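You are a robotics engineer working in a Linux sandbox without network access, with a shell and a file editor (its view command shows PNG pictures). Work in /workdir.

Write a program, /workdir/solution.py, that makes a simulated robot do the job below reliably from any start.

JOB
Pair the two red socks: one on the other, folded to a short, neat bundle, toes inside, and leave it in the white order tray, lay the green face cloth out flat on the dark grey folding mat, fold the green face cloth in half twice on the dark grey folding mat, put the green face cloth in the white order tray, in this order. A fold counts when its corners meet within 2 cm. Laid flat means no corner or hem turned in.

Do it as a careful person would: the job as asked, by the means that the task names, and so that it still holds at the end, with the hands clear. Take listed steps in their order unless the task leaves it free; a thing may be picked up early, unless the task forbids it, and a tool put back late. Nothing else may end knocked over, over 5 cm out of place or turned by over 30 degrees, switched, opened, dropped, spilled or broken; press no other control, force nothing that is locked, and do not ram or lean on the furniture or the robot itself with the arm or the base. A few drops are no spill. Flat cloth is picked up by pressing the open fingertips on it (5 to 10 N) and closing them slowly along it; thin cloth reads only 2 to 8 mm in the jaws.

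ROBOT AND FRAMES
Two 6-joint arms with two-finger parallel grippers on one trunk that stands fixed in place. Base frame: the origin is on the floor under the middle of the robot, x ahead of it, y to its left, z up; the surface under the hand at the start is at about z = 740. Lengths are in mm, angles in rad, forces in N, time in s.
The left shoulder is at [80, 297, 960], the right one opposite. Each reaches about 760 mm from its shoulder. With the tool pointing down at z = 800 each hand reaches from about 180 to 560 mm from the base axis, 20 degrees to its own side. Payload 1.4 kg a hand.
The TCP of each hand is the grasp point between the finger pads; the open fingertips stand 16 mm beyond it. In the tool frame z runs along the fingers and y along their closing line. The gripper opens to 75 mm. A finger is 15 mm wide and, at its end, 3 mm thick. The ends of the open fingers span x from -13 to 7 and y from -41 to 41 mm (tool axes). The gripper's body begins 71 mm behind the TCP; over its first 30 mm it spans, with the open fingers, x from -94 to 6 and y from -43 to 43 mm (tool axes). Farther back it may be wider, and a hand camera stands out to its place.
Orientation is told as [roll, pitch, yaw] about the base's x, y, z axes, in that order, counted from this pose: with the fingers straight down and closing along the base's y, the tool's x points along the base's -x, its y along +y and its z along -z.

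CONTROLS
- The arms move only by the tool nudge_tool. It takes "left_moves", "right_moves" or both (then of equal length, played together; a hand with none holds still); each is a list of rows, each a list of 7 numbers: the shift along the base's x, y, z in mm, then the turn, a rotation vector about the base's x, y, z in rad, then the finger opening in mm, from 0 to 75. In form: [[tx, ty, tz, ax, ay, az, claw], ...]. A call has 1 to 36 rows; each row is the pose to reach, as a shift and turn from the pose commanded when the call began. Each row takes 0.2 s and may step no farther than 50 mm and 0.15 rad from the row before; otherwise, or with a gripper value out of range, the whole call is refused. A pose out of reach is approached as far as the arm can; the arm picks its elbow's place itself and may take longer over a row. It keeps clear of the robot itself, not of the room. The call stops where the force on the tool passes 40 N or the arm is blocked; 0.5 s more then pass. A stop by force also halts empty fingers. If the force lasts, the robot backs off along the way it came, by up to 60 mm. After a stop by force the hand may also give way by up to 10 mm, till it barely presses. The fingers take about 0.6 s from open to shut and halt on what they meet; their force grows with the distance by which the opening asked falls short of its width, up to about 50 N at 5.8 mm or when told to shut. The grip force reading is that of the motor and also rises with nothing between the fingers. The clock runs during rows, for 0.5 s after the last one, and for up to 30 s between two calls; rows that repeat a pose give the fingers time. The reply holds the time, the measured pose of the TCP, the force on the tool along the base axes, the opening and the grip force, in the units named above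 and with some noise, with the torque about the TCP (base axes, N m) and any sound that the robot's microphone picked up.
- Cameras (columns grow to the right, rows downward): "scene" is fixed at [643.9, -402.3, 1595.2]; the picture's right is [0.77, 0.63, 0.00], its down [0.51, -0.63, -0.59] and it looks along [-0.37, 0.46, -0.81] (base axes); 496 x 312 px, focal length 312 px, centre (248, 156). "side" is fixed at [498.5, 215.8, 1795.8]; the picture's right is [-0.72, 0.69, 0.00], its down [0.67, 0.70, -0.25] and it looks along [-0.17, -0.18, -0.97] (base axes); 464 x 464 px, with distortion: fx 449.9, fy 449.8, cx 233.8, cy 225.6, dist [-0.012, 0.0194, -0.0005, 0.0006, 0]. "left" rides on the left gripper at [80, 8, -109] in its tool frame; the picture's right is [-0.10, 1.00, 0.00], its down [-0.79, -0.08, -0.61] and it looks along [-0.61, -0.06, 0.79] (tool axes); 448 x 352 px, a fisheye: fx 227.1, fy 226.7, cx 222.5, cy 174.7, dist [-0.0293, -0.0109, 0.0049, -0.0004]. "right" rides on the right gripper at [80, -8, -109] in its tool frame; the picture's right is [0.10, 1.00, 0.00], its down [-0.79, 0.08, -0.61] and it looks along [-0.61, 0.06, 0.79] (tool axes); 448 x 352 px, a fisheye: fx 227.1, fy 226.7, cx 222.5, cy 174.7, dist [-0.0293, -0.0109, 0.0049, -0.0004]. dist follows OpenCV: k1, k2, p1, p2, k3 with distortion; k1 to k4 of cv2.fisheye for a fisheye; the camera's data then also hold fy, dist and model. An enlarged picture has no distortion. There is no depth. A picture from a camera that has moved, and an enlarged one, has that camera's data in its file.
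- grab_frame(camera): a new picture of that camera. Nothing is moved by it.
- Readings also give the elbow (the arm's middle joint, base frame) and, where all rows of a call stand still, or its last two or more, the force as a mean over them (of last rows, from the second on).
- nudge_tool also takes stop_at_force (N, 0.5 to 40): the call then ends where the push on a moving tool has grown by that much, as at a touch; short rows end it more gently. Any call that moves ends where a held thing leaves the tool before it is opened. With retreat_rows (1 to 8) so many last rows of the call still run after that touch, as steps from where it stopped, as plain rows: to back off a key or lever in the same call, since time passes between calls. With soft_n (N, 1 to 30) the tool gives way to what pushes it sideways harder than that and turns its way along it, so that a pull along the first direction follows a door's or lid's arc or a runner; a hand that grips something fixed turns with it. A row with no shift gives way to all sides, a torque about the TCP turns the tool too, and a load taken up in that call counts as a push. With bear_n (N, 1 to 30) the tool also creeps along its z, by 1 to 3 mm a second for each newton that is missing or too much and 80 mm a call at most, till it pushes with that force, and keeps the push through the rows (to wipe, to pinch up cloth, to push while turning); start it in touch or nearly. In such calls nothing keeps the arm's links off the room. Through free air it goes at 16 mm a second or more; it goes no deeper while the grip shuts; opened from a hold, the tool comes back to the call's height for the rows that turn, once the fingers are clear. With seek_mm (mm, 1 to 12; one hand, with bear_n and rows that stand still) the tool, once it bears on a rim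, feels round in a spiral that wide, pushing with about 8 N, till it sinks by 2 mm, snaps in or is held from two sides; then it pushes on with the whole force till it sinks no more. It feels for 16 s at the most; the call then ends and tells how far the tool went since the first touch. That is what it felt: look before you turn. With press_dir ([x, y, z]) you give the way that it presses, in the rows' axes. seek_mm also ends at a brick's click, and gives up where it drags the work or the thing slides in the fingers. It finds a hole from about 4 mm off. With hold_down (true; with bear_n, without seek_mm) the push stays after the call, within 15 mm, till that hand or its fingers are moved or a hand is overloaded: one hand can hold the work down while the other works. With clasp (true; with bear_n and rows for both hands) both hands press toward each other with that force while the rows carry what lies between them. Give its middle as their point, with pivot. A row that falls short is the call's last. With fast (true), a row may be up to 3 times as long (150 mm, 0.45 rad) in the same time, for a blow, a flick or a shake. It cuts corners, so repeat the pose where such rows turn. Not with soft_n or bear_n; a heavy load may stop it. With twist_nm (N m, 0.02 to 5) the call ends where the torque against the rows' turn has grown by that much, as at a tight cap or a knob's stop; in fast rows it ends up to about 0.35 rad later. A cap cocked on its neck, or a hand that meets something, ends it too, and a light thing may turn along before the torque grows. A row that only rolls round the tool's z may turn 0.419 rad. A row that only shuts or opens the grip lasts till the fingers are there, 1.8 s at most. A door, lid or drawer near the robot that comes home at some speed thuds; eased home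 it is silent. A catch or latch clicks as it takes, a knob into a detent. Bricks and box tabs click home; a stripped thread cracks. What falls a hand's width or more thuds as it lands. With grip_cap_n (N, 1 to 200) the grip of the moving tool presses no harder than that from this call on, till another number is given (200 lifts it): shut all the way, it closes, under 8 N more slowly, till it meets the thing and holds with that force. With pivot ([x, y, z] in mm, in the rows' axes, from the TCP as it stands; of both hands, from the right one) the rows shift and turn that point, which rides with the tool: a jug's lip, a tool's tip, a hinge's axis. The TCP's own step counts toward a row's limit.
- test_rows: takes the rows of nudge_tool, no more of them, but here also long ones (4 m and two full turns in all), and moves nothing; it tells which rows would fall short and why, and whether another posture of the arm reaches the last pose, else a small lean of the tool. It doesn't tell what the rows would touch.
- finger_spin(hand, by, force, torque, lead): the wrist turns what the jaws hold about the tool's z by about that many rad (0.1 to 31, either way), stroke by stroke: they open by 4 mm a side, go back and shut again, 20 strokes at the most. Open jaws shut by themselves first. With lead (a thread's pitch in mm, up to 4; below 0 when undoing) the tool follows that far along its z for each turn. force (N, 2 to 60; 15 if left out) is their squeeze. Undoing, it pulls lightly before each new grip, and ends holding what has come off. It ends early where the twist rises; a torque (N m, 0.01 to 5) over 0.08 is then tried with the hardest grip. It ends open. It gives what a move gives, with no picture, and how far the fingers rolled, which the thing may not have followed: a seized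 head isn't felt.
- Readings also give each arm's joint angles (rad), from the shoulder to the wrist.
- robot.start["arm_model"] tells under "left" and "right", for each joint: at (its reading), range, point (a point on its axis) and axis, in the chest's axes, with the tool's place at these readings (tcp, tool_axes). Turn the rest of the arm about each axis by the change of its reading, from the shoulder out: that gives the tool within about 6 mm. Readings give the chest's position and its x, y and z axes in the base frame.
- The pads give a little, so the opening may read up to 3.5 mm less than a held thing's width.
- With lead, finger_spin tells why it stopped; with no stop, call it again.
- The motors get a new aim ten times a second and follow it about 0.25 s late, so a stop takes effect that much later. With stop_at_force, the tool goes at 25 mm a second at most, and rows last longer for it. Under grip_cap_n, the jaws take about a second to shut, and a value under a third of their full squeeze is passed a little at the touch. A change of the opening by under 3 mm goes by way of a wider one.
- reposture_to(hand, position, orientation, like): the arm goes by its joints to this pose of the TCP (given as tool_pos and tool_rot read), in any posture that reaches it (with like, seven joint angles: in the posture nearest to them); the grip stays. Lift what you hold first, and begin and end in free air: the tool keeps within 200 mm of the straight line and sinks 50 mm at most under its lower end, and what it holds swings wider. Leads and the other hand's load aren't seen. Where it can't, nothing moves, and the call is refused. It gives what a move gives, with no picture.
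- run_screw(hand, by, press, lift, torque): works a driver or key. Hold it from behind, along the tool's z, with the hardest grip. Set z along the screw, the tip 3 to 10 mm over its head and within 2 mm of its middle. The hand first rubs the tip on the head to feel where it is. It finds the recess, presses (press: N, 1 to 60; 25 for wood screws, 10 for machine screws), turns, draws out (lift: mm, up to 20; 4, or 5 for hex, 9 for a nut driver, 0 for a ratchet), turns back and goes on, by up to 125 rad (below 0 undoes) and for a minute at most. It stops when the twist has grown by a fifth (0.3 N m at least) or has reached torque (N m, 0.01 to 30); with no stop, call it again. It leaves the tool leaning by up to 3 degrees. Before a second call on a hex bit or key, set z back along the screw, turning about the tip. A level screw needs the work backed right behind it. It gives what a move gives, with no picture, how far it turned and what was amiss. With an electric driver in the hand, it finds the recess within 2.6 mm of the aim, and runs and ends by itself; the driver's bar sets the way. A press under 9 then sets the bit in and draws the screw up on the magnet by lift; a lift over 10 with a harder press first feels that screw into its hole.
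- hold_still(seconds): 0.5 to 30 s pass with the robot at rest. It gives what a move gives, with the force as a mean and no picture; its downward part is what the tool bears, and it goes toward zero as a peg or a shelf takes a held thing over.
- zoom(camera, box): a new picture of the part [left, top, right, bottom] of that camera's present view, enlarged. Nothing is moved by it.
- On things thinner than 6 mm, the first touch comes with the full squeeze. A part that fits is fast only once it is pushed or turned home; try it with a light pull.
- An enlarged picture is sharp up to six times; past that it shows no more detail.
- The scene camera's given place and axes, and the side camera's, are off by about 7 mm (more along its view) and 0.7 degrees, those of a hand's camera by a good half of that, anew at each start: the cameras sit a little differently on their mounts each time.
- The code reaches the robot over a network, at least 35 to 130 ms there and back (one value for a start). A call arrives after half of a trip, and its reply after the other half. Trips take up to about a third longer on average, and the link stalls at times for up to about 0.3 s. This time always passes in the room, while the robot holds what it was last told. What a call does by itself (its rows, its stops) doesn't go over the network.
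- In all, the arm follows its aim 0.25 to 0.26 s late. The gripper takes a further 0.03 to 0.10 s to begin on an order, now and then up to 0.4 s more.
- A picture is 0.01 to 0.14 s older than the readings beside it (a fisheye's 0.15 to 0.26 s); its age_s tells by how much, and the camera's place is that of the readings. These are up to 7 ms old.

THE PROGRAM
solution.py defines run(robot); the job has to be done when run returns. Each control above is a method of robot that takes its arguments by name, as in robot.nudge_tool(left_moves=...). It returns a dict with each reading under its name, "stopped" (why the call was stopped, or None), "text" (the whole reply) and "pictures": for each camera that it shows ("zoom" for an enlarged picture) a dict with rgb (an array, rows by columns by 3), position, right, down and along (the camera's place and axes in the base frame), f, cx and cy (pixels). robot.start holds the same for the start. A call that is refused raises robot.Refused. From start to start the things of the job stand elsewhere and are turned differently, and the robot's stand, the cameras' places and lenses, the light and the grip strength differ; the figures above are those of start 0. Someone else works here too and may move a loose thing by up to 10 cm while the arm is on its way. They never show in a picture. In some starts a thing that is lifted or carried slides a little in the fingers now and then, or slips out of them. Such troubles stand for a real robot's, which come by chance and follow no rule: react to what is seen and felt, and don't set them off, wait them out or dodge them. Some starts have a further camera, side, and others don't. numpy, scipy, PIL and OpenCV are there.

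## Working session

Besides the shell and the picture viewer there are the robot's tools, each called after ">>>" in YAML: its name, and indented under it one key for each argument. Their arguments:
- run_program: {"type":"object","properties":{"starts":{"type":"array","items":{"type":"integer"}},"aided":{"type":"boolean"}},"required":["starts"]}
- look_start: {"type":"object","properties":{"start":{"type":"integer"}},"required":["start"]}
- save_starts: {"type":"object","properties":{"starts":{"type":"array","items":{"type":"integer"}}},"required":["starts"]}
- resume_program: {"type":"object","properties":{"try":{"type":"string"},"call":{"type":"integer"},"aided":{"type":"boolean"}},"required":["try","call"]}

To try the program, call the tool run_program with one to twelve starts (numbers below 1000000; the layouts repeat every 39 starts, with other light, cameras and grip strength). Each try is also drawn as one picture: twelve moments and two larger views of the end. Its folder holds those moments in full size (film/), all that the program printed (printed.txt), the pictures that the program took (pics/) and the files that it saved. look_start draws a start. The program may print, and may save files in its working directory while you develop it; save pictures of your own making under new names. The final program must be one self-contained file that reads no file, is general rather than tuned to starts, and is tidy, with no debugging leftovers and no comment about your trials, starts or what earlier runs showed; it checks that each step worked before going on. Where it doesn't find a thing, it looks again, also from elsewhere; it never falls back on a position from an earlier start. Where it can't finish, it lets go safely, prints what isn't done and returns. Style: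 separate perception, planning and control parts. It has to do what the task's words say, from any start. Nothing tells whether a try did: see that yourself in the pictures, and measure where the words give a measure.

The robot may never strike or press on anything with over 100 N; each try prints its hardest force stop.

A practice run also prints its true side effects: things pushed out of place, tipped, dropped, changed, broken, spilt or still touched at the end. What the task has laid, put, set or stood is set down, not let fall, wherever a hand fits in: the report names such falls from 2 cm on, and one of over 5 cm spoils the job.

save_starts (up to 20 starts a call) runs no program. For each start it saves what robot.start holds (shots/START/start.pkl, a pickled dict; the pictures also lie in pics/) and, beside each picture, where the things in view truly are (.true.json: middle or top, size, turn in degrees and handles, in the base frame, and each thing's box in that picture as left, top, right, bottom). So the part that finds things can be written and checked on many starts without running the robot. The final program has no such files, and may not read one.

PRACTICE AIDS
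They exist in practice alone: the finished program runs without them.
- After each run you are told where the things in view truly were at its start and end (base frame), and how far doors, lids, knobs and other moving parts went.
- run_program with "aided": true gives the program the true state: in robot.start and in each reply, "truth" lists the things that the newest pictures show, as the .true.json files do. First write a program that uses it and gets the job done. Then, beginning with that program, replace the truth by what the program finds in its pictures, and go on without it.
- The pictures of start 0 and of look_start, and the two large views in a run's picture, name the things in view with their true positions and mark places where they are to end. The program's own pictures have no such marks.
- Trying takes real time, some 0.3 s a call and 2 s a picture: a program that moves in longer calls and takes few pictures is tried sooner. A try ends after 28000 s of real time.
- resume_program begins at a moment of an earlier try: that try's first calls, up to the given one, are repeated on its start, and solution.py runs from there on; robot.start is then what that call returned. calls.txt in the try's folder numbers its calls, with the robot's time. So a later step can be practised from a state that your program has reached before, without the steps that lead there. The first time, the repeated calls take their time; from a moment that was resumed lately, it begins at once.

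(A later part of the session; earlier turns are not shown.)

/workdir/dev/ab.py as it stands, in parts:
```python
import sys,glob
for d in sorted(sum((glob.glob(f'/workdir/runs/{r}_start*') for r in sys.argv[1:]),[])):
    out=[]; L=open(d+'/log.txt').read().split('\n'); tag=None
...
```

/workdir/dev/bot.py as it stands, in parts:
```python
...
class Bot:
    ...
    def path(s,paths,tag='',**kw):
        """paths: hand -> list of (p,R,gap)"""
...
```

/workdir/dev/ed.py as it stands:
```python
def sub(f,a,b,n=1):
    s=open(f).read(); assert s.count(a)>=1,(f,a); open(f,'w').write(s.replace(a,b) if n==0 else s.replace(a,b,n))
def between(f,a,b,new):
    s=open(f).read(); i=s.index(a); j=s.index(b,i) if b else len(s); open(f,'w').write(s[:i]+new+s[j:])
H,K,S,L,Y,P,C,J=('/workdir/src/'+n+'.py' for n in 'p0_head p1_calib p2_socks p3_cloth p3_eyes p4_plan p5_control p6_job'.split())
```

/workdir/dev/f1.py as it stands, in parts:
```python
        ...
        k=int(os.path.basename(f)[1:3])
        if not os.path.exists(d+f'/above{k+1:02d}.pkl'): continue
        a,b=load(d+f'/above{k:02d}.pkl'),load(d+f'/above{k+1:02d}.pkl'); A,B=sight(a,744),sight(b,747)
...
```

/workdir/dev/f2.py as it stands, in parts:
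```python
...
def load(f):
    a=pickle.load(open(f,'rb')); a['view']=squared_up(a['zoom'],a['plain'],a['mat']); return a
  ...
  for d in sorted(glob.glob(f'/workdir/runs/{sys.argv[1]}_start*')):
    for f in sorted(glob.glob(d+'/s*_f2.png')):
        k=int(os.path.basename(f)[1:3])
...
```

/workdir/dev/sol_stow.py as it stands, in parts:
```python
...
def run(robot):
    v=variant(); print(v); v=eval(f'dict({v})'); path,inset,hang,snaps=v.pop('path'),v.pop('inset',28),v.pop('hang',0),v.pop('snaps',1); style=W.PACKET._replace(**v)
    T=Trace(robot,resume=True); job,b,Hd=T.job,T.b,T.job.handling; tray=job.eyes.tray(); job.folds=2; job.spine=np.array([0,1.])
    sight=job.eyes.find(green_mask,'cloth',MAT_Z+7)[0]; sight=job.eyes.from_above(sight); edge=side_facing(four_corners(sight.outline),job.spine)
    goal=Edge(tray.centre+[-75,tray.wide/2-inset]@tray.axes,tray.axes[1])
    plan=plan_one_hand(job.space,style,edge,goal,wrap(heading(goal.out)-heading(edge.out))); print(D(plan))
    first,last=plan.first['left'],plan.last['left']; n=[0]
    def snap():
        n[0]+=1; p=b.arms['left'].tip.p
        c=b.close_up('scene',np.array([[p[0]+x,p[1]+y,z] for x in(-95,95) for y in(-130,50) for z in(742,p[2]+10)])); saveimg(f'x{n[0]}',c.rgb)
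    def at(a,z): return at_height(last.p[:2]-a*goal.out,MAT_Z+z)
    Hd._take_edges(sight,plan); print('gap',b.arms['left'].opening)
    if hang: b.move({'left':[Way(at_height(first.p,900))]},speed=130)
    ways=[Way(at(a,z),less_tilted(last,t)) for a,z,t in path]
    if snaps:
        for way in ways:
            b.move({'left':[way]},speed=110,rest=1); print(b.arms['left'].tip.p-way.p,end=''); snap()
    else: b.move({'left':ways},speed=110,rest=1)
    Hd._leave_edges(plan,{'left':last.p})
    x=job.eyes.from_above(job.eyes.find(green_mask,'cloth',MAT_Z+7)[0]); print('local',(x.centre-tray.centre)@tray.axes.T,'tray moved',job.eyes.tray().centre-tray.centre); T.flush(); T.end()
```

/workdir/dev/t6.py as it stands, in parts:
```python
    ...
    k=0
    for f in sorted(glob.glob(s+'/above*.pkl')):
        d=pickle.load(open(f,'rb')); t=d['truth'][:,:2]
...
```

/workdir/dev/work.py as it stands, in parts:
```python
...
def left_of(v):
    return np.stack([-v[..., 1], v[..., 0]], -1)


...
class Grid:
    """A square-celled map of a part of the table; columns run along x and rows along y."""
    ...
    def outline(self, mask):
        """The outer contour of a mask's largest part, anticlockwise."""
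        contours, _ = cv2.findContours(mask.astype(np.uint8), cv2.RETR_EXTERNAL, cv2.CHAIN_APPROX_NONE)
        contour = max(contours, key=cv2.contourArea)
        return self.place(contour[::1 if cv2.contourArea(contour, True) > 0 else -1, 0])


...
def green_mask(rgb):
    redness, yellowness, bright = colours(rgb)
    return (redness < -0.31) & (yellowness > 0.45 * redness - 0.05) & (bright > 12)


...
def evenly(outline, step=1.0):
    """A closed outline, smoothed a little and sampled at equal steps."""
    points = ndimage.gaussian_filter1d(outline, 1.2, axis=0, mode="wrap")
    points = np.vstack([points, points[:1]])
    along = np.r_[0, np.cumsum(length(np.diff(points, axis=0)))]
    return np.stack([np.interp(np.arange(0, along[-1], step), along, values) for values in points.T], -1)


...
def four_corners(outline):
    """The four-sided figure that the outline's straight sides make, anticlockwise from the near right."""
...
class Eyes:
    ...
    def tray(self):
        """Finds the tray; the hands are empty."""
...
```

View /workdir/dev/m1.png

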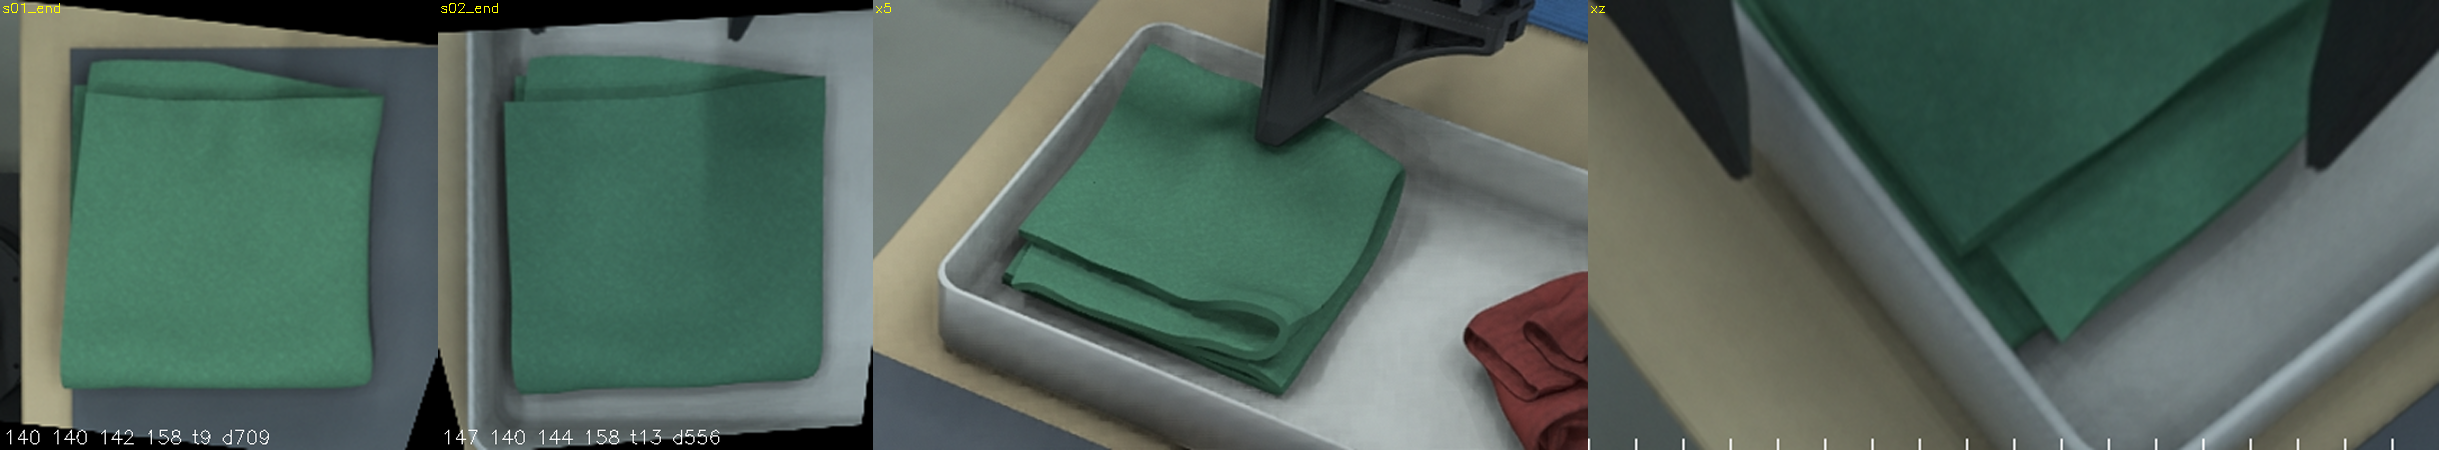

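```bash
cd /workdir && cat > dev/corner.py <<'E'
"""corner.py RUN...: near corners after f1 (taken side, staying side), the free corner after f2 and in the tray; 3 px/mm, spine down"""
import sys; sys.path.insert(0,'/workdir/dev')
from work import *
import pickle,glob,os
R=[]; K=2.6; h=22
def crop(a,p,u,v,tag):
    U,V=np.meshgrid(np.arange(-h,h,1/K),np.arange(-h,h,1/K)); xy=(p+U[...,None]*u+V[...,None]*v-a['low']).astype(np.float32)
    im=cv2.remap(a['top'],xy[...,0],xy[...,1],cv2.INTER_CUBIC)[...,::-1].astype(np.float32); m=np.median(im[green_mask(im[...,::-1])],0)[1] if green_mask(im[...,::-1]).any() else 128
    im=np.clip(150*(im/m)**1.5,0,255).astype(np.uint8); im[::int(10*K),:4]=255; im[-4:,::int(10*K)]=255; im[:,-1]=0; im[-1]=0; im=np.ascontiguousarray(im); cv2.putText(im,tag,(5,10),0,.35,(0,255,255),1); return im
def quad(a):
    m=np.unpackbits(a['mask'])[:a['top'][...,0].size].reshape(a['top'].shape[:2])>0; g=Grid(a['low'],a['low']+np.array(m.shape[::-1])-.5,1.); return four_corners(evenly(g.outline(m)))
for d in sorted(sum((glob.glob(f'/workdir/runs/{r}_start*') for r in sys.argv[1:]),[])):
    f2=sorted(glob.glob(d+'/s*_f2.png'))
    if not f2: continue
    k=int(os.path.basename(f2[-1])[1:3])
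    if not os.path.exists(d+f'/above{k+1:02d}.pkl'): continue
    a,b=(pickle.load(open(d+f'/above{j:02d}.pkl','rb')) for j in(k,k+1)); qa,qb=quad(a),quad(b); s=1 if qb.mean(0)[1]<qa.mean(0)[1] else -1
    X,Y=np.array([1.,0]),np.array([0,1.]); ta,st=(3,0) if s>0 else (0,3); n=d.split('start')[-1]
    row=[crop(a,qa[ta]+8*X-8*s*Y,X,-s*Y,n+' taken'),crop(a,qa[st]+8*X+8*s*Y,X,s*Y,'stays'),crop(b,qb[st]+8*X+12*s*Y,X,s*Y,'f2 '+'LR'[s<0])]
    if os.path.exists(d+f'/above{k+2:02d}.pkl') and os.environ.get('TRAY'):
        c=pickle.load(open(d+f'/above{k+2:02d}.pkl','rb')); row.append(crop(c,quad(c)[0]+8*X+12*Y,X,Y,'tray'))
    elif os.environ.get('TRAY'): row.append(row[0]*0)
    R.append(np.pad(np.hstack(row),((0,3),(0,10),(0,0))))
per=3 if os.environ.get('TRAY') else 4
while len(R)%per: R.append(R[0]*0)
cv2.imwrite('/workdir/dev/m1.png',np.vstack([np.hstack(R[i:i+per]) for i in range(0,len(R),per)]))
E
python dev/corner.py 036 044 && echo ok
```

```text
ok
```

View /workdir/dev/m1.png

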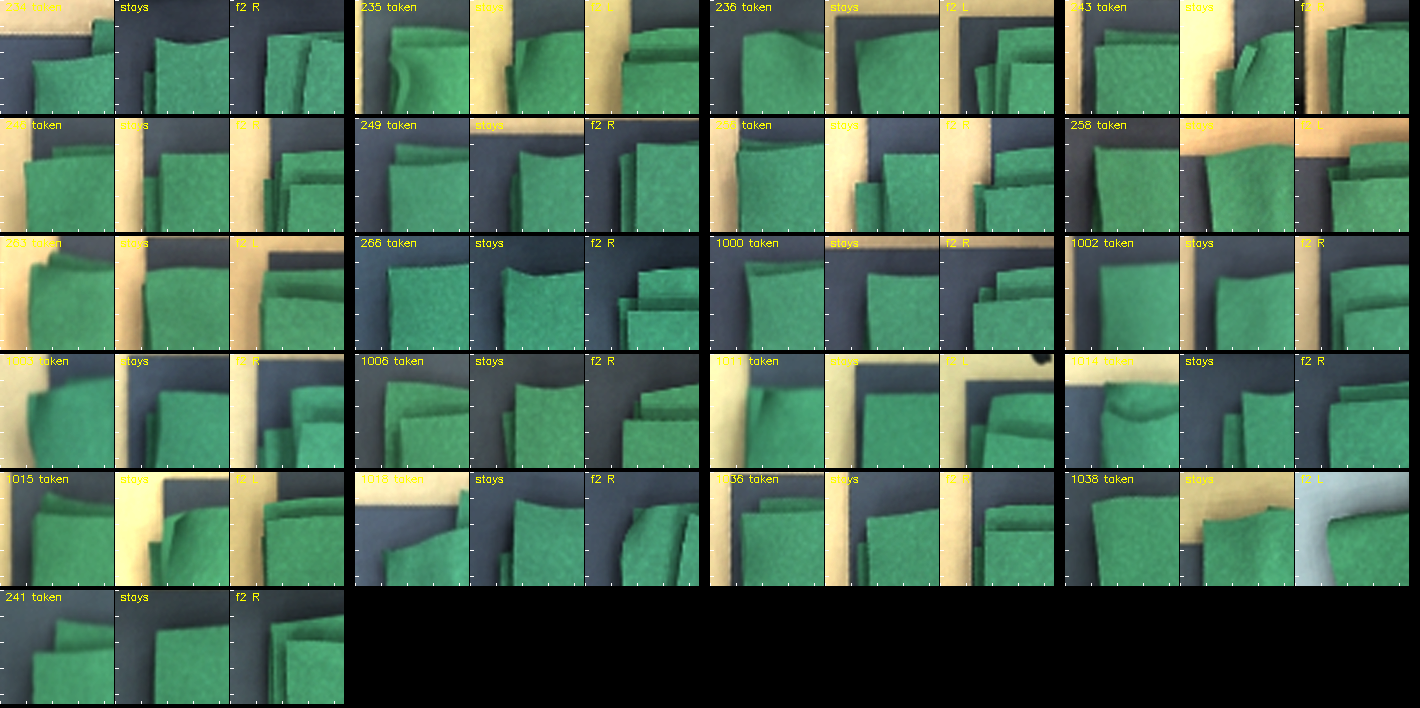

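```bash
cd /workdir && sed -i 's/\[-75,tray/[-66,tray/' dev/sol_stow.py && cp dev/sol_stow.py solution.py && cat > dev/variants <<'E'
snaps=0,path=[(220,105,.3),(146,110,.3),(90,92,.5),(40,58,.8),(0,26,1)]
snaps=0,path=[(220,120,.3),(146,130,.3),(85,118,.5),(35,75,.8),(0,26,1)]
snaps=0,path=[(220,90,1),(146,95,1),(90,80,1),(40,58,1),(0,26,1)]
snaps=0,depth=38,path=[(212,105,.3),(138,110,.3),(85,92,.5),(38,58,.8),(0,26,1)]
E
cat > dev/c2.py <<'E'
"""c2.py RUN...: first look and the later look from above of resumed runs, side by side"""
import sys,glob,cv2,numpy as np,pickle
R=[]
for i,r in enumerate(sys.argv[1:]):
    d=glob.glob(f'/workdir/runs/{r}_start*')[0]
    for f in sorted(glob.glob(d+'/above*.pkl'))[(i>0):]:
        a=pickle.load(open(f,'rb')); im=cv2.resize(a['top'][8:200,10:200,::-1].astype(np.float32),None,fx=2,fy=2,interpolation=cv2.INTER_CUBIC); im=np.clip(150*(np.maximum(im,0)/np.median(im[150:250,150:250,1]))**1.4,0,255).astype(np.uint8)
        c=np.zeros((384,384,3),np.uint8); c[:im.shape[0],:im.shape[1]]=im; c[::20,:5]=255; cv2.putText(c,r,(8,376),0,.5,(0,255,255),1); R.append(c)
cv2.imwrite('/workdir/dev/m1.png',np.hstack(R))
E
```

```text
(no output)
```

>>> resume_program:
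  try: "044_start1011"
  call: 226

```text
start 1011: the program ran to its end; ended at 434 s after 33 calls; force stops 0; side effects: none; picture: runs/046_start1011/film.png
truly, at the start (base frame, mm): white order tray top [500.0, 215.0, 744.0], turned 90.0 degrees; red sock middle [437.0, -70.0, 746.0]; red sock middle [587.0, -90.0, 746.0]; green face cloth middle [524.0, -359.0, 760.0]; dark grey folding mat top [500.0, -70.0, 742.0], turned 90.0 degrees; white order tray middle [500.0, 215.0, 760.0], turned -90.0 degrees; brown folding box lid flap middle [480.0, -557.0, 741.0], turned to 0.0 degrees (shut 90.0, open 0.0)
truly, at the end (base frame, mm): white order tray top [500.0, 215.0, 744.0], turned 90.0 degrees; red sock middle [597.0, 232.0, 759.0]; red sock middle [589.0, 233.0, 758.0]; green face cloth middle [429.0, 224.0, 756.0]; dark grey folding mat top [500.0, -70.0, 742.0], turned 90.0 degrees; brown folding box left lid wing middle [378.0, -647.0, 741.0], turned to 0.0 degrees (shut 90.0, open 0.0); brown folding box lid flap middle [480.0, -557.0, 741.0], turned to 0.0 degrees (shut 90.0, open 0.0); brown folding box lid middle [480.0, -650.0, 741.0], turned to 0.0 degrees (shut 90.0, open 0.0); brown folding box left back ear middle [367.0, -749.0, 741.0], turned to 0.0 degrees (shut 90.0, open 0.0); blue t-shirt middle [554.0, 620.0, 742.0]; brown folding box back wall middle [480.0, -748.0, 741.0], turned to -0.0 degrees (shut 90.0, open 0.0); brown folding box right lid wing middle [582.0, -647.0, 741.0], turned to 0.0 degrees (shut 90.0, open 0.0); brown folding box left side middle [367.0, -852.0, 741.0], turned to -0.0 degrees (shut 90.0, open 0.0); white order tray middle [500.0, 215.0, 760.0], turned -90.0 degrees
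truly, parts that move: brown folding box lid flap turns from 90 (shut) to 0 (open) degrees: 0 at the start, 0 to 0 on the way, 0 at the end; brown folding box left lid wing turns from 90 (shut) to 0 (open) degrees: 0 at the start, 0 to 0 on the way, 0 at the end; brown folding box lid turns from 90 (shut) to 0 (open) degrees: 0 at the start, 0 to 0 on the way, 0 at the end; brown folding box left back ear turns from 90 (shut) to 0 (open) degrees: 0 at the start, 0 to 0 on the way, 0 at the end; brown folding box back wall turns from 90 (shut) to 0 (open) degrees: -0 at the start, -0 to -0 on the way, -0 at the end; brown folding box right lid wing turns from 90 (shut) to 0 (open) degrees: 0 at the start, 0 to 0 on the way, 0 at the end; brown folding box left side turns from 90 (shut) to 0 (open) degrees: -0 at the start, -0 to -0 on the way, -0 at the end
snaps=0,path=[(220,105,.3),(146,110,.3),(90,92,.5),(40,58,.8),(0,26,1)]
0.3 l[ 370.2 -105.6]y0l4>[430. 261.]y0
gap 7.9
local [-69.1  10.2] tray moved [-2.  0.]
434s
```

>>> resume_program:
  try: "044_start1011"
  call: 226

```text
start 1011: the program ran to its end; ended at 436 s after 35 calls; force stops 0; side effects: none; picture: runs/047_start1011/film.png
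truly, at the start (base frame, mm): white order tray top [500.0, 215.0, 744.0], turned 90.0 degrees; red sock middle [437.0, -70.0, 746.0]; red sock middle [587.0, -90.0, 746.0]; green face cloth middle [524.0, -359.0, 760.0]; dark grey folding mat top [500.0, -70.0, 742.0], turned 90.0 degrees; white order tray middle [500.0, 215.0, 760.0], turned -90.0 degrees; brown folding box lid flap middle [480.0, -557.0, 741.0], turned to 0.0 degrees (shut 90.0, open 0.0)
truly, at the end (base frame, mm): white order tray top [500.0, 215.0, 744.0], turned 90.0 degrees; red sock middle [597.0, 232.0, 759.0]; red sock middle [589.0, 233.0, 758.0]; green face cloth middle [425.0, 225.0, 756.0]; dark grey folding mat top [500.0, -70.0, 742.0], turned 90.0 degrees; brown folding box left lid wing middle [378.0, -647.0, 741.0], turned to 0.0 degrees (shut 90.0, open 0.0); brown folding box lid flap middle [480.0, -557.0, 741.0], turned to 0.0 degrees (shut 90.0, open 0.0); brown folding box lid middle [480.0, -650.0, 741.0], turned to 0.0 degrees (shut 90.0, open 0.0); brown folding box left back ear middle [367.0, -749.0, 741.0], turned to 0.0 degrees (shut 90.0, open 0.0); blue t-shirt middle [554.0, 620.0, 742.0]; brown folding box back wall middle [480.0, -748.0, 741.0], turned to -0.0 degrees (shut 90.0, open 0.0); brown folding box right lid wing middle [582.0, -647.0, 741.0], turned to 0.0 degrees (shut 90.0, open 0.0); white order tray middle [500.0, 215.0, 760.0], turned -90.0 degrees; brown folding box left side middle [367.0, -852.0, 741.0], turned to -0.0 degrees (shut 90.0, open 0.0)
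truly, parts that move: brown folding box lid flap turns from 90 (shut) to 0 (open) degrees: 0 at the start, 0 to 0 on the way, 0 at the end; brown folding box left lid wing turns from 90 (shut) to 0 (open) degrees: 0 at the start, 0 to 0 on the way, 0 at the end; brown folding box lid turns from 90 (shut) to 0 (open) degrees: 0 at the start, 0 to 0 on the way, 0 at the end; brown folding box left back ear turns from 90 (shut) to 0 (open) degrees: 0 at the start, 0 to 0 on the way, 0 at the end; brown folding box back wall turns from 90 (shut) to 0 (open) degrees: -0 at the start, -0 to -0 on the way, -0 at the end; brown folding box right lid wing turns from 90 (shut) to 0 (open) degrees: 0 at the start, 0 to 0 on the way, 0 at the end; brown folding box left side turns from 90 (shut) to 0 (open) degrees: -0 at the start, -0 to -0 on the way, -0 at the end
snaps=0,path=[(220,120,.3),(146,130,.3),(85,118,.5),(35,75,.8),(0,26,1)]
0.3 l[ 369.9 -105.6]y0l4>[430. 261.]y0
gap 7.5
local [-73.6   8.9] tray moved [-2.  0.]
436s
```

>>> resume_program:
  try: "044_start1011"
  call: 226

```text
start 1011: the program ran to its end; ended at 435 s after 33 calls; force stops 0; side effects: none; picture: runs/048_start1011/film.png
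truly, at the start (base frame, mm): white order tray top [500.0, 215.0, 744.0], turned 90.0 degrees; red sock middle [437.0, -70.0, 746.0]; red sock middle [587.0, -90.0, 746.0]; green face cloth middle [524.0, -359.0, 760.0]; dark grey folding mat top [500.0, -70.0, 742.0], turned 90.0 degrees; white order tray middle [500.0, 215.0, 760.0], turned -90.0 degrees; brown folding box lid flap middle [480.0, -557.0, 741.0], turned to 0.0 degrees (shut 90.0, open 0.0)
truly, at the end (base frame, mm): white order tray top [500.0, 215.0, 744.0], turned 90.0 degrees; red sock middle [597.0, 232.0, 759.0]; red sock middle [589.0, 233.0, 758.0]; green face cloth middle [425.0, 221.0, 756.0]; dark grey folding mat top [500.0, -70.0, 742.0], turned 90.0 degrees; brown folding box left lid wing middle [378.0, -647.0, 741.0], turned to 0.0 degrees (shut 90.0, open 0.0); brown folding box lid flap middle [480.0, -557.0, 741.0], turned to 0.0 degrees (shut 90.0, open 0.0); brown folding box lid middle [480.0, -650.0, 741.0], turned to 0.0 degrees (shut 90.0, open 0.0); brown folding box left back ear middle [367.0, -749.0, 741.0], turned to 0.0 degrees (shut 90.0, open 0.0); blue t-shirt middle [554.0, 620.0, 742.0]; brown folding box back wall middle [480.0, -748.0, 741.0], turned to -0.0 degrees (shut 90.0, open 0.0); brown folding box right lid wing middle [582.0, -647.0, 741.0], turned to 0.0 degrees (shut 90.0, open 0.0); brown folding box left side middle [367.0, -852.0, 741.0], turned to -0.0 degrees (shut 90.0, open 0.0); white order tray middle [500.0, 215.0, 760.0], turned -90.0 degrees
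truly, parts that move: brown folding box lid flap turns from 90 (shut) to 0 (open) degrees: 0 at the start, 0 to 0 on the way, 0 at the end; brown folding box left lid wing turns from 90 (shut) to 0 (open) degrees: 0 at the start, 0 to 0 on the way, 0 at the end; brown folding box lid turns from 90 (shut) to 0 (open) degrees: 0 at the start, 0 to 0 on the way, 0 at the end; brown folding box left back ear turns from 90 (shut) to 0 (open) degrees: 0 at the start, 0 to 0 on the way, 0 at the end; brown folding box back wall turns from 90 (shut) to 0 (open) degrees: -0 at the start, -0 to -0 on the way, -0 at the end; brown folding box right lid wing turns from 90 (shut) to 0 (open) degrees: 0 at the start, 0 to 0 on the way, 0 at the end; brown folding box left side turns from 90 (shut) to 0 (open) degrees: -0 at the start, -0 to -0 on the way, -0 at the end
snaps=0,path=[(220,90,1),(146,95,1),(90,80,1),(40,58,1),(0,26,1)]
0.3 l[ 369.9 -105.9]y0l8>[430. 261.]y0
gap 7.4
local [-72.7   6.4] tray moved [-2.  0.]
435s
```

>>> resume_program:
  try: "044_start1011"
  call: 226

```text
start 1011: the program ran to its end; ended at 435 s after 34 calls; force stops 0; side effects: none; picture: runs/049_start1011/film.png
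truly, at the start (base frame, mm): white order tray top [500.0, 215.0, 744.0], turned 90.0 degrees; red sock middle [437.0, -70.0, 746.0]; red sock middle [587.0, -90.0, 746.0]; green face cloth middle [524.0, -359.0, 760.0]; dark grey folding mat top [500.0, -70.0, 742.0], turned 90.0 degrees; white order tray middle [500.0, 215.0, 760.0], turned -90.0 degrees; brown folding box lid flap middle [480.0, -557.0, 741.0], turned to 0.0 degrees (shut 90.0, open 0.0)
truly, at the end (base frame, mm): white order tray top [500.0, 215.0, 744.0], turned 90.0 degrees; red sock middle [597.0, 232.0, 759.0]; red sock middle [589.0, 233.0, 758.0]; green face cloth middle [425.0, 222.0, 756.0]; dark grey folding mat top [500.0, -70.0, 742.0], turned 90.0 degrees; brown folding box left lid wing middle [378.0, -647.0, 741.0], turned to 0.0 degrees (shut 90.0, open 0.0); brown folding box lid flap middle [480.0, -557.0, 741.0], turned to 0.0 degrees (shut 90.0, open 0.0); brown folding box lid middle [480.0, -650.0, 741.0], turned to 0.0 degrees (shut 90.0, open 0.0); brown folding box left back ear middle [367.0, -749.0, 741.0], turned to 0.0 degrees (shut 90.0, open 0.0); blue t-shirt middle [554.0, 620.0, 742.0]; brown folding box back wall middle [480.0, -748.0, 741.0], turned to -0.0 degrees (shut 90.0, open 0.0); brown folding box right lid wing middle [582.0, -647.0, 741.0], turned to 0.0 degrees (shut 90.0, open 0.0); white order tray middle [500.0, 215.0, 760.0], turned -90.0 degrees; brown folding box left side middle [367.0, -852.0, 741.0], turned to -0.0 degrees (shut 90.0, open 0.0)
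truly, parts that move: brown folding box lid flap turns from 90 (shut) to 0 (open) degrees: 0 at the start, 0 to 0 on the way, 0 at the end; brown folding box left lid wing turns from 90 (shut) to 0 (open) degrees: 0 at the start, 0 to 0 on the way, 0 at the end; brown folding box lid turns from 90 (shut) to 0 (open) degrees: 0 at the start, 0 to 0 on the way, 0 at the end; brown folding box left back ear turns from 90 (shut) to 0 (open) degrees: 0 at the start, 0 to 0 on the way, 0 at the end; brown folding box back wall turns from 90 (shut) to 0 (open) degrees: -0 at the start, -0 to -0 on the way, -0 at the end; brown folding box right lid wing turns from 90 (shut) to 0 (open) degrees: 0 at the start, 0 to 0 on the way, 0 at the end; brown folding box left side turns from 90 (shut) to 0 (open) degrees: -0 at the start, -0 to -0 on the way, -0 at the end
snaps=0,depth=38,path=[(212,105,.3),(138,110,.3),(85,92,.5),(38,58,.8),(0,26,1)]
0.2 l[ 370.  -113.6]y0l8>[430. 253.]y0
gap 8.0
local [-70.3   6.9] tray moved [-2.  0.]
435s
```

```bash
cd /workdir && python dev/c2.py 046 047 048 049
```

```text
(no output)
```

View /workdir/dev/m1.png

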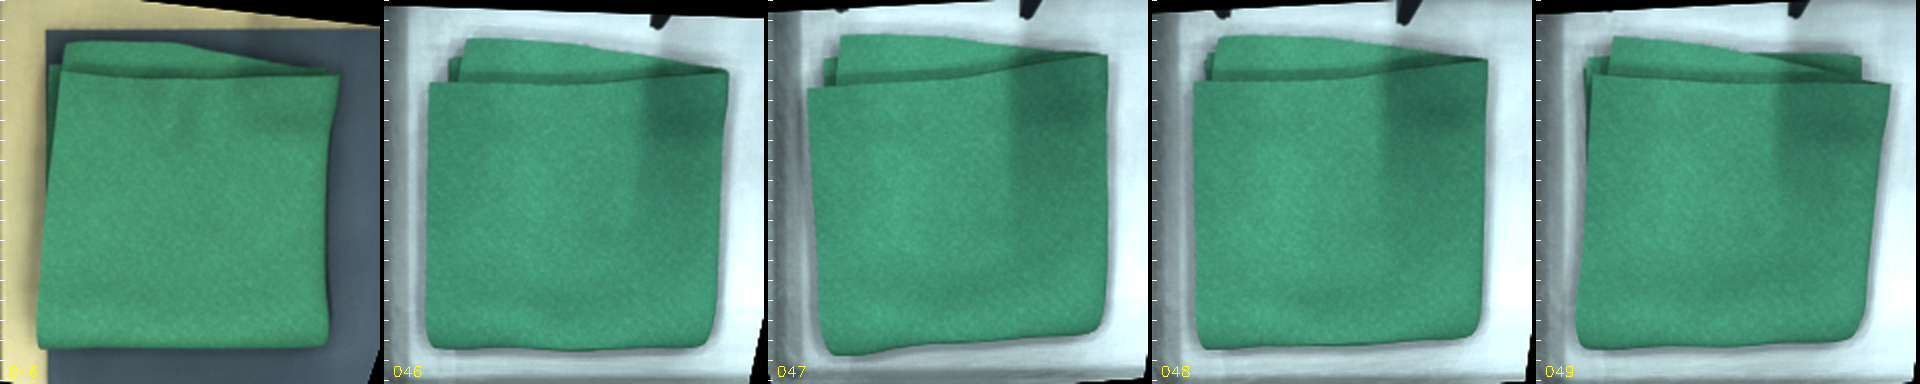

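```bash
cd /workdir && python - <<'E'
import sys; sys.path.insert(0,'/workdir/dev')
from ed import *
f='/workdir/dev/sol_stow.py'
sub(f,"style=W.PACKET._replace(**v)","off=v.pop('off',0); style=W.PACKET._replace(**v)")
sub(f,"    goal=Edge(tray.centre+[-66,","    edge=edge._replace(p=edge.p+off*left_of(edge.out))\n    goal=Edge(tray.centre+[-66-off,")
E
cp dev/sol_stow.py solution.py; cat > dev/variants <<'E'
snaps=0,off=22,depth=34,path=[(216,95,.6),(142,100,.6),(88,85,.7),(40,58,.9),(0,26,1)]
snaps=0,off=40,depth=34,path=[(216,95,.6),(142,100,.6),(88,85,.7),(40,58,.9),(0,26,1)]
snaps=0,off=22,depth=46,margin=10,path=[(204,85,.6),(130,88,.6),(80,75,.7),(36,54,.9),(0,26,1)]
E
```

```text
(no output)
```

>>> resume_program:
  try: "044_start1011"
  call: 226

```text
start 1011: the program ran to its end; ended at 435 s after 34 calls; force stops 0; side effects: none; picture: runs/050_start1011/film.png
truly, at the start (base frame, mm): white order tray top [500.0, 215.0, 744.0], turned 90.0 degrees; red sock middle [437.0, -70.0, 746.0]; red sock middle [587.0, -90.0, 746.0]; green face cloth middle [524.0, -359.0, 760.0]; dark grey folding mat top [500.0, -70.0, 742.0], turned 90.0 degrees; white order tray middle [500.0, 215.0, 760.0], turned -90.0 degrees; brown folding box lid flap middle [480.0, -557.0, 741.0], turned to 0.0 degrees (shut 90.0, open 0.0)
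truly, at the end (base frame, mm): white order tray top [500.0, 215.0, 744.0], turned 90.0 degrees; red sock middle [597.0, 232.0, 759.0]; red sock middle [589.0, 233.0, 758.0]; green face cloth middle [423.0, 220.0, 756.0]; dark grey folding mat top [500.0, -70.0, 742.0], turned 90.0 degrees; brown folding box left lid wing middle [378.0, -647.0, 741.0], turned to 0.0 degrees (shut 90.0, open 0.0); brown folding box lid flap middle [480.0, -557.0, 741.0], turned to 0.0 degrees (shut 90.0, open 0.0); brown folding box lid middle [480.0, -650.0, 741.0], turned to 0.0 degrees (shut 90.0, open 0.0); brown folding box left back ear middle [367.0, -749.0, 741.0], turned to 0.0 degrees (shut 90.0, open 0.0); blue t-shirt middle [554.0, 620.0, 742.0]; brown folding box back wall middle [480.0, -748.0, 741.0], turned to -0.0 degrees (shut 90.0, open 0.0); brown folding box right lid wing middle [582.0, -647.0, 741.0], turned to 0.0 degrees (shut 90.0, open 0.0); white order tray middle [500.0, 215.0, 760.0], turned -90.0 degrees; brown folding box left side middle [367.0, -852.0, 741.0], turned to -0.0 degrees (shut 90.0, open 0.0)
truly, parts that move: brown folding box lid flap turns from 90 (shut) to 0 (open) degrees: 0 at the start, 0 to 0 on the way, 0 at the end; brown folding box left lid wing turns from 90 (shut) to 0 (open) degrees: 0 at the start, 0 to 0 on the way, 0 at the end; brown folding box lid turns from 90 (shut) to 0 (open) degrees: 0 at the start, 0 to 0 on the way, 0 at the end; brown folding box left back ear turns from 90 (shut) to 0 (open) degrees: 0 at the start, 0 to 0 on the way, 0 at the end; brown folding box back wall turns from 90 (shut) to 0 (open) degrees: -0 at the start, -0 to -0 on the way, -0 at the end; brown folding box right lid wing turns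 from 90 (shut) to 0 (open) degrees: 0 at the start, 0 to 0 on the way, 0 at the end; brown folding box left side turns from 90 (shut) to 0 (open) degrees: -0 at the start, -0 to -0 on the way, -0 at the end
snaps=0,off=22,depth=34,path=[(216,95,.6),(142,100,.6),(88,85,.7),(40,58,.9),(0,26,1)]
0.2 l[ 348.  -109.9]y0l4>[408. 257.]y0
gap 7.6
local [-72.8   5.1] tray moved [-2.  0.]
435s
```

>>> resume_program:
  try: "044_start1011"
  call: 226

```text
start 1011: the program ran to its end; ended at 435 s after 34 calls; force stops 0; side effects: none; picture: runs/051_start1011/film.png
truly, at the start (base frame, mm): white order tray top [500.0, 215.0, 744.0], turned 90.0 degrees; red sock middle [437.0, -70.0, 746.0]; red sock middle [587.0, -90.0, 746.0]; green face cloth middle [524.0, -359.0, 760.0]; dark grey folding mat top [500.0, -70.0, 742.0], turned 90.0 degrees; white order tray middle [500.0, 215.0, 760.0], turned -90.0 degrees; brown folding box lid flap middle [480.0, -557.0, 741.0], turned to 0.0 degrees (shut 90.0, open 0.0)
truly, at the end (base frame, mm): white order tray top [500.0, 215.0, 744.0], turned 90.0 degrees; red sock middle [597.0, 232.0, 759.0]; red sock middle [589.0, 233.0, 758.0]; green face cloth middle [419.0, 217.0, 756.0]; dark grey folding mat top [500.0, -70.0, 742.0], turned 90.0 degrees; brown folding box left lid wing middle [378.0, -647.0, 741.0], turned to 0.0 degrees (shut 90.0, open 0.0); brown folding box lid flap middle [480.0, -557.0, 741.0], turned to 0.0 degrees (shut 90.0, open 0.0); brown folding box lid middle [480.0, -650.0, 741.0], turned to 0.0 degrees (shut 90.0, open 0.0); brown folding box left back ear middle [367.0, -749.0, 741.0], turned to 0.0 degrees (shut 90.0, open 0.0); blue t-shirt middle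 [554.0, 620.0, 742.0]; brown folding box back wall middle [480.0, -748.0, 741.0], turned to -0.0 degrees (shut 90.0, open 0.0); brown folding box right lid wing middle [582.0, -647.0, 741.0], turned to 0.0 degrees (shut 90.0, open 0.0); white order tray middle [500.0, 215.0, 760.0], turned -90.0 degrees; brown folding box left side middle [367.0, -852.0, 741.0], turned to -0.0 degrees (shut 90.0, open 0.0)
truly, parts that move: brown folding box lid flap turns from 90 (shut) to 0 (open) degrees: 0 at the start, 0 to 0 on the way, 0 at the end; brown folding box left lid wing turns from 90 (shut) to 0 (open) degrees: 0 at the start, 0 to 0 on the way, 0 at the end; brown folding box lid turns from 90 (shut) to 0 (open) degrees: 0 at the start, 0 to 0 on the way, 0 at the end; brown folding box left back ear turns from 90 (shut) to 0 (open) degrees: 0 at the start, 0 to 0 on the way, 0 at the end; brown folding box back wall turns from 90 (shut) to 0 (open) degrees: -0 at the start, -0 to -0 on the way, -0 at the end; brown folding box right lid wing turns from 90 (shut) to 0 (open) degrees: 0 at the start, 0 to 0 on the way, 0 at the end; brown folding box left side turns from 90 (shut) to 0 (open) degrees: -0 at the start, -0 to -0 on the way, -0 at the end
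snaps=0,off=40,depth=34,path=[(216,95,.6),(142,100,.6),(88,85,.7),(40,58,.9),(0,26,1)]
0.2 l[ 330. -110.]y0l4>[390. 257.]y0
gap 8.1
local [-74.3  -2.5] tray moved [-2.  0.]
435s
```

>>> resume_program:
  try: "044_start1011"
  call: 226

```text
start 1011: the program ran to its end; ended at 435 s after 34 calls; force stops 0; side effects: none; picture: runs/052_start1011/film.png
truly, at the start (base frame, mm): white order tray top [500.0, 215.0, 744.0], turned 90.0 degrees; red sock middle [437.0, -70.0, 746.0]; red sock middle [587.0, -90.0, 746.0]; green face cloth middle [524.0, -359.0, 760.0]; dark grey folding mat top [500.0, -70.0, 742.0], turned 90.0 degrees; white order tray middle [500.0, 215.0, 760.0], turned -90.0 degrees; brown folding box lid flap middle [480.0, -557.0, 741.0], turned to 0.0 degrees (shut 90.0, open 0.0)
truly, at the end (base frame, mm): white order tray top [500.0, 215.0, 744.0], turned 90.0 degrees; red sock middle [597.0, 232.0, 759.0]; red sock middle [589.0, 233.0, 758.0]; green face cloth middle [427.0, 222.0, 757.0]; dark grey folding mat top [500.0, -70.0, 742.0], turned 90.0 degrees; brown folding box left lid wing middle [378.0, -647.0, 741.0], turned to 0.0 degrees (shut 90.0, open 0.0); brown folding box lid flap middle [480.0, -557.0, 741.0], turned to 0.0 degrees (shut 90.0, open 0.0); brown folding box lid middle [480.0, -650.0, 741.0], turned to 0.0 degrees (shut 90.0, open 0.0); brown folding box left back ear middle [367.0, -749.0, 741.0], turned to 0.0 degrees (shut 90.0, open 0.0); blue t-shirt middle [554.0, 620.0, 742.0]; brown folding box back wall middle [480.0, -748.0, 741.0], turned to -0.0 degrees (shut 90.0, open 0.0); brown folding box right lid wing middle [582.0, -647.0, 741.0], turned to 0.0 degrees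 (shut 90.0, open 0.0); white order tray middle [500.0, 215.0, 760.0], turned -90.0 degrees; brown folding box left side middle [367.0, -852.0, 741.0], turned to -0.0 degrees (shut 90.0, open 0.0)
truly, parts that move: brown folding box lid flap turns from 90 (shut) to 0 (open) degrees: 0 at the start, 0 to 0 on the way, 0 at the end; brown folding box left lid wing turns from 90 (shut) to 0 (open) degrees: 0 at the start, 0 to 0 on the way, 0 at the end; brown folding box lid turns from 90 (shut) to 0 (open) degrees: 0 at the start, 0 to 0 on the way, 0 at the end; brown folding box left back ear turns from 90 (shut) to 0 (open) degrees: 0 at the start, 0 to 0 on the way, 0 at the end; brown folding box back wall turns from 90 (shut) to 0 (open) degrees: -0 at the start, -0 to -0 on the way, -0 at the end; brown folding box right lid wing turns from 90 (shut) to 0 (open) degrees: 0 at the start, 0 to 0 on the way, 0 at the end; brown folding box left side turns from 90 (shut) to 0 (open) degrees: -0 at the start, -0 to -0 on the way, -0 at the end
snaps=0,off=22,depth=46,margin=10,path=[(204,85,.6),(130,88,.6),(80,75,.7),(36,54,.9),(0,26,1)]
0.1 l[ 348. -122.]y0l4>[408. 245.]y0
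gap 9.9
local [-68.6   7.5] tray moved [-2.  0.]
435s
```

```bash
cd /workdir && python dev/c2.py 050 051 052
```

```text
(no output)
```

View /workdir/dev/m1.png

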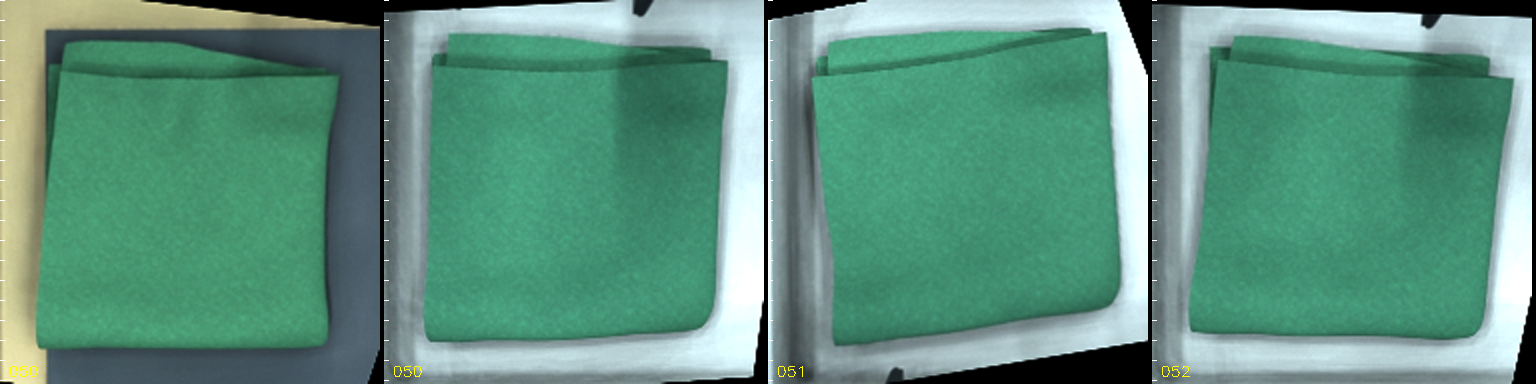

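```bash
cd /workdir && grep -n "== \|SETBACK\|place\|STOP\|!" runs/044_start1003/log.txt | sed -n 14,75p | cut -c1-190
```

```text
89:== LOOK 6 call 111 259 176 180 147 t31 d5659 m-216 y40 at [ 517.5 -222.8] tray [498. 312.]
90:== DO drag -0.6 l[ 461.8 -179.7]y-10l40>[420.5 117.3]y15 edges l[ 463.4 -155.8]>[413.9 140.4]
97:#118 [205|1070] nudge {'grip_cap_n': 200} L7 [ 483.6 -190.3  746. ] Fz=5.7 g=0.0/1 !left hand out of reach, : row 7 (row 7: the arm is stretched; short by 5.0 mm and 0.0 rad)
104:SETBACK the fabric is not in the fingers
107:== LOOK 7 call 128 158 199 275 189 t19 d6149 m-181 y0 at [ 493.  -212.8] tray [498. 312.]
108:== DO drag -0.8 l[ 384.7 -168.6]y5l28>[428.  119.1]y10 edges l[ 377.4 -145.8]>[423.3 142.7]
116:#136 [229|1119] nudge {'grip_cap_n': 200} L7 [ 357.3 -136.2  742.2] Fz=16.8 g=5.9/5 !left hand out of reach, : row 6 (row 6: the arm can't take that pose from this posture; short by 4.0 
117:#137 [230|1123] nudge {'grip_cap_n': 45} L2 [ 361.8 -146.3  743.2] Fz=1.3 g=0.0/44 STOP stopped in row 2 (left hand): the force on the tool passed its limit at 40 N (the readings
118:SETBACK stopped in row 2 (left hand): the force on the tool passed its limit at 40 N (the readings are from after the stop); the commanded pose is now the measured one
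121:== LOOK 8 call 142 167 203 268 178 t20 d6221 m-181 y0 at [ 492.4 -213.8] tray [498. 312.]
122:== DO drag -0.8 l[ 384.1 -177.8]y5l32>[428.3 119.2]y10 edges l[ 376.1 -155.2]>[423.7 142.7]
137:== LOOK 9 call 158 250 279 281 265 t40 d269 m-95 y-41 at [457.9 -31.1] tray [498. 312.]
140:== ABOVE 254 284 284 263 t40 d188 at [458.9 -29.6] off [1.  1.5]
141:== DO lay_out -1.0 l[429.6 139.6]y-120l16>[327.1 153.5]y-90 r[342.  -5.]y40l24>[325.8 -92.5]y80 edges l[409.5 152.6]>[303.2 153.6] r[327.7  14.2]>[301.8 -92.4]
157:#178 [299|1315] nudge  L17 [402.7 107.3 780.8] Fz=1.4 g=2.4/58 R17 [400.  -46.5 779.7] Fz=1.0 g=3.4/57 !left hand out of reach, : row 12 (row 12: the arm would meet the other arm; short 
158:SETBACK left hand out of reach, approached as far as the arm can
163:== LOOK 10 call 185 277 240 275 270 t8 d3182 m-6 y9 at [498.9  10.4] tray [498. 312.]
166:== ABOVE 284 242 277 273 t9 d3115 at [501.   10.4] off [ 2. -0.]
167:== DO lay_out -2.5 l[379.  116.9]y-85l12>[327.1 153.5]y-90 r[ 403.1 -115.9]y100l12>[325.8 -92.5]y90 edges l[355.2 114. ]>[303.2 153.6] r[ 379.6 -120.8]>[301.8 -92.4]
189:== LOOK 11 call 212 279 276 274 278 t4 d0 m-3 y2 at [443.6  36.1] tray [498. 312.]
192:== ABOVE 283 279 276 281 t4 d0 at [445.   36.3] off [1.4 0.2]
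193:== DO lay_out -2.5 l[325.6 156.5]y-90l8>[327.1 153.5]y-90 r[332.6 -91.5]y95l12>[325.8 -92.5]y90 edges l[301.6 155.6]>[303.2 153.6] r[308.6 -92.7]>[301.8 -92.4]
215:== LOOK 12 call 239 275 277 274 276 t5 d1 m-17 y7 at [438.   20.3] tray [498. 312.]
218:== ABOVE 279 281 276 279 t6 d0 at [439.6  20. ] off [ 1.6 -0.2]
219:== DO lay_out -2.2 l[313.2 125.1]y-80l12>[327.1 153.5]y-90 r[ 335.6 -116.4]y95l12>[325.8 -92.5]y90 edges l[289.9 119.6]>[303.2 153.6] r[ 311.7 -118.7]>[301.8 -92.4]
241:== LOOK 13 call 266 278 277 275 277 t4 d0 m-3 y3 at [444.5  34. ] tray [498. 312.]
244:== ABOVE 281 280 277 280 t5 d0 at [445.5  34.4] off [1.  0.4]
245:== DO lay_out -2.5 l[325.9 149.2]y-85l12>[327.1 153.5]y-90 r[335.  -95.4]y95l12>[325.8 -92.5]y90 edges l[302.  146.8]>[303.2 153.6] r[311.1 -97.6]>[301.8 -92.4]
267:== LOOK 14 call 293 276 277 276 277 t4 d0 m1 y-1 at [444.2  36.7] tray [498. 312.]
270:== ABOVE 280 281 278 281 t4 d0 at [444.7  36.9] off [0.5 0.2]
274:== DO f1 2.5 l[562.4 158. ]y-80l28>[334.2 161.9]y-105 r[560.3 -88.6]y70l36>[328.5 -75.7]y105 edges l[585.  165.9]>[306.8 177.5] r[583.7 -93.8]>[303.9 -82.1]
275:place [445.5  29.8] 1.679751585093996 spine [-0. -1.] tilts [0.4, 1]
285:#310 [505|1899] nudge  L3 [553.5 162.8 754.1] Fz=-0.5 g=2.1/56 R3 [547.5 -92.4 746.9] Fz=-1.1 g=0.1/0 STOP stopped in row 3 (right hand): the held thing left the tool; the commanded pose
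286:SETBACK stopped in row 3 (right hand): the held thing left the tool; the commanded pose is now the measured one
292:== LOOK 15 call 318 277 271 273 279 t6 d7 m5 y1 at [448.5  36.9] tray [498. 312.]
295:== ABOVE 280 274 277 283 t6 d0 at [449.5  37.5] off [1.  0.6]
296:== DO lay_out -2.5 l[334.1 162.8]y-90l8>[327.1 153.5]y-90 r[337.1 -85.9]y90l12>[325.8 -92.5]y90 edges l[310.1 163.1]>[303.2 153.6] r[313.1 -85.9]>[301.8 -92.4]
318:== LOOK 16 call 345 278 275 274 277 t5 d0 m-3 y3 at [444.4  37.6] tray [498. 312.]
321:== ABOVE 281 278 276 281 t5 d0 at [445.5  38. ] off [1.  0.4]
322:== DO lay_out -2.4 l[326.  156.4]y-85l8>[327.1 153.5]y-90 r[333.9 -90.5]y90l12>[325.8 -92.5]y90 edges l[302.1 154.1]>[303.2 153.6] r[309.9 -91.3]>[301.8 -92.4]
344:== LOOK 17 call 372 278 275 274 277 t4 d0 m-4 y3 at [443.2  35. ] tray [498. 312.]
347:== ABOVE 281 278 277 280 t4 d0 at [444.4  35.3] off [1.1 0.3]
348:== DO lay_out -2.6 l[323.7 153.5]y-85l8>[327.1 153.5]y-90 r[333.2 -92.3]y90l16>[325.8 -92.5]y90 edges l[299.9 151.2]>[303.2 153.6] r[309.2 -93. ]>[301.8 -92.4]
370:== LOOK 18 call 399 277 276 274 276 t4 d0 m-3 y-1 at [441.7  29.8] tray [498. 312.]
373:== ABOVE 280 279 277 280 t4 d0 at [442.2  30.3] off [0.5 0.5]
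377:== DO f1 1.7 l[560.2 150.2]y-70l32>[335.1 157.4]y-110 r[555.9 -95.3]y70l32>[325.5 -80.5]y105 edges l[583.8 154.3]>[306.7 168.7] r[ 579.3 -100.7]>[299.8 -86.7]
378:place [445.5  29.8] 1.679751585093996 spine [-0. -1.] tilts [1, 1]
394:== LOOK 19 call 423 135 280 139 279 t7 d609 m-6 y-5 at [374.4  32.3] tray [498. 312.]
397:== ABOVE 141 294 141 282 t4 d195 at [377.7  32.9] off [3.3 0.7]
400:== DO f2 0.4 l[370.6 -88.7]y-5l24>[383.7 146.4]y0 edges l[ 369.4 -110.7]>[384.9 173.4]
401:place [445.5  29.8] 1.679751585093996 spine [-0. -1.] tilts [1.0]
416:== LOOK 20 call 445 140 141 138 149 t13 d2107 m1 y3 at [377.5 100.1] tray [498. 312.]
419:== ABOVE 140 143 139 160 t11 d1592 at [379.  104.7] off [1.5 4.5]
420:== DO stow 0.4 l[377.7  59.3]y5l8>[388. 312.]y-90 edges l[379.2  29.3]>[358. 312.]
437:== LOOK 21 call 468 135 138 157 136 t13 d830 m-190 y3 at [412.2 311.1] tray [498. 312.]
440:== ABOVE 141 146 165 142 t14 d508 at [412.4 312.3] off [0.1 1.1]
443:STORY 766s stack toe cuff stow OK drag !not in the drag !stopped in row 2 (left h drag lay_out !left hand out of reach,  lay_out lay_out lay_out lay_out f1 !stopped in row 3 (right  lay_
```

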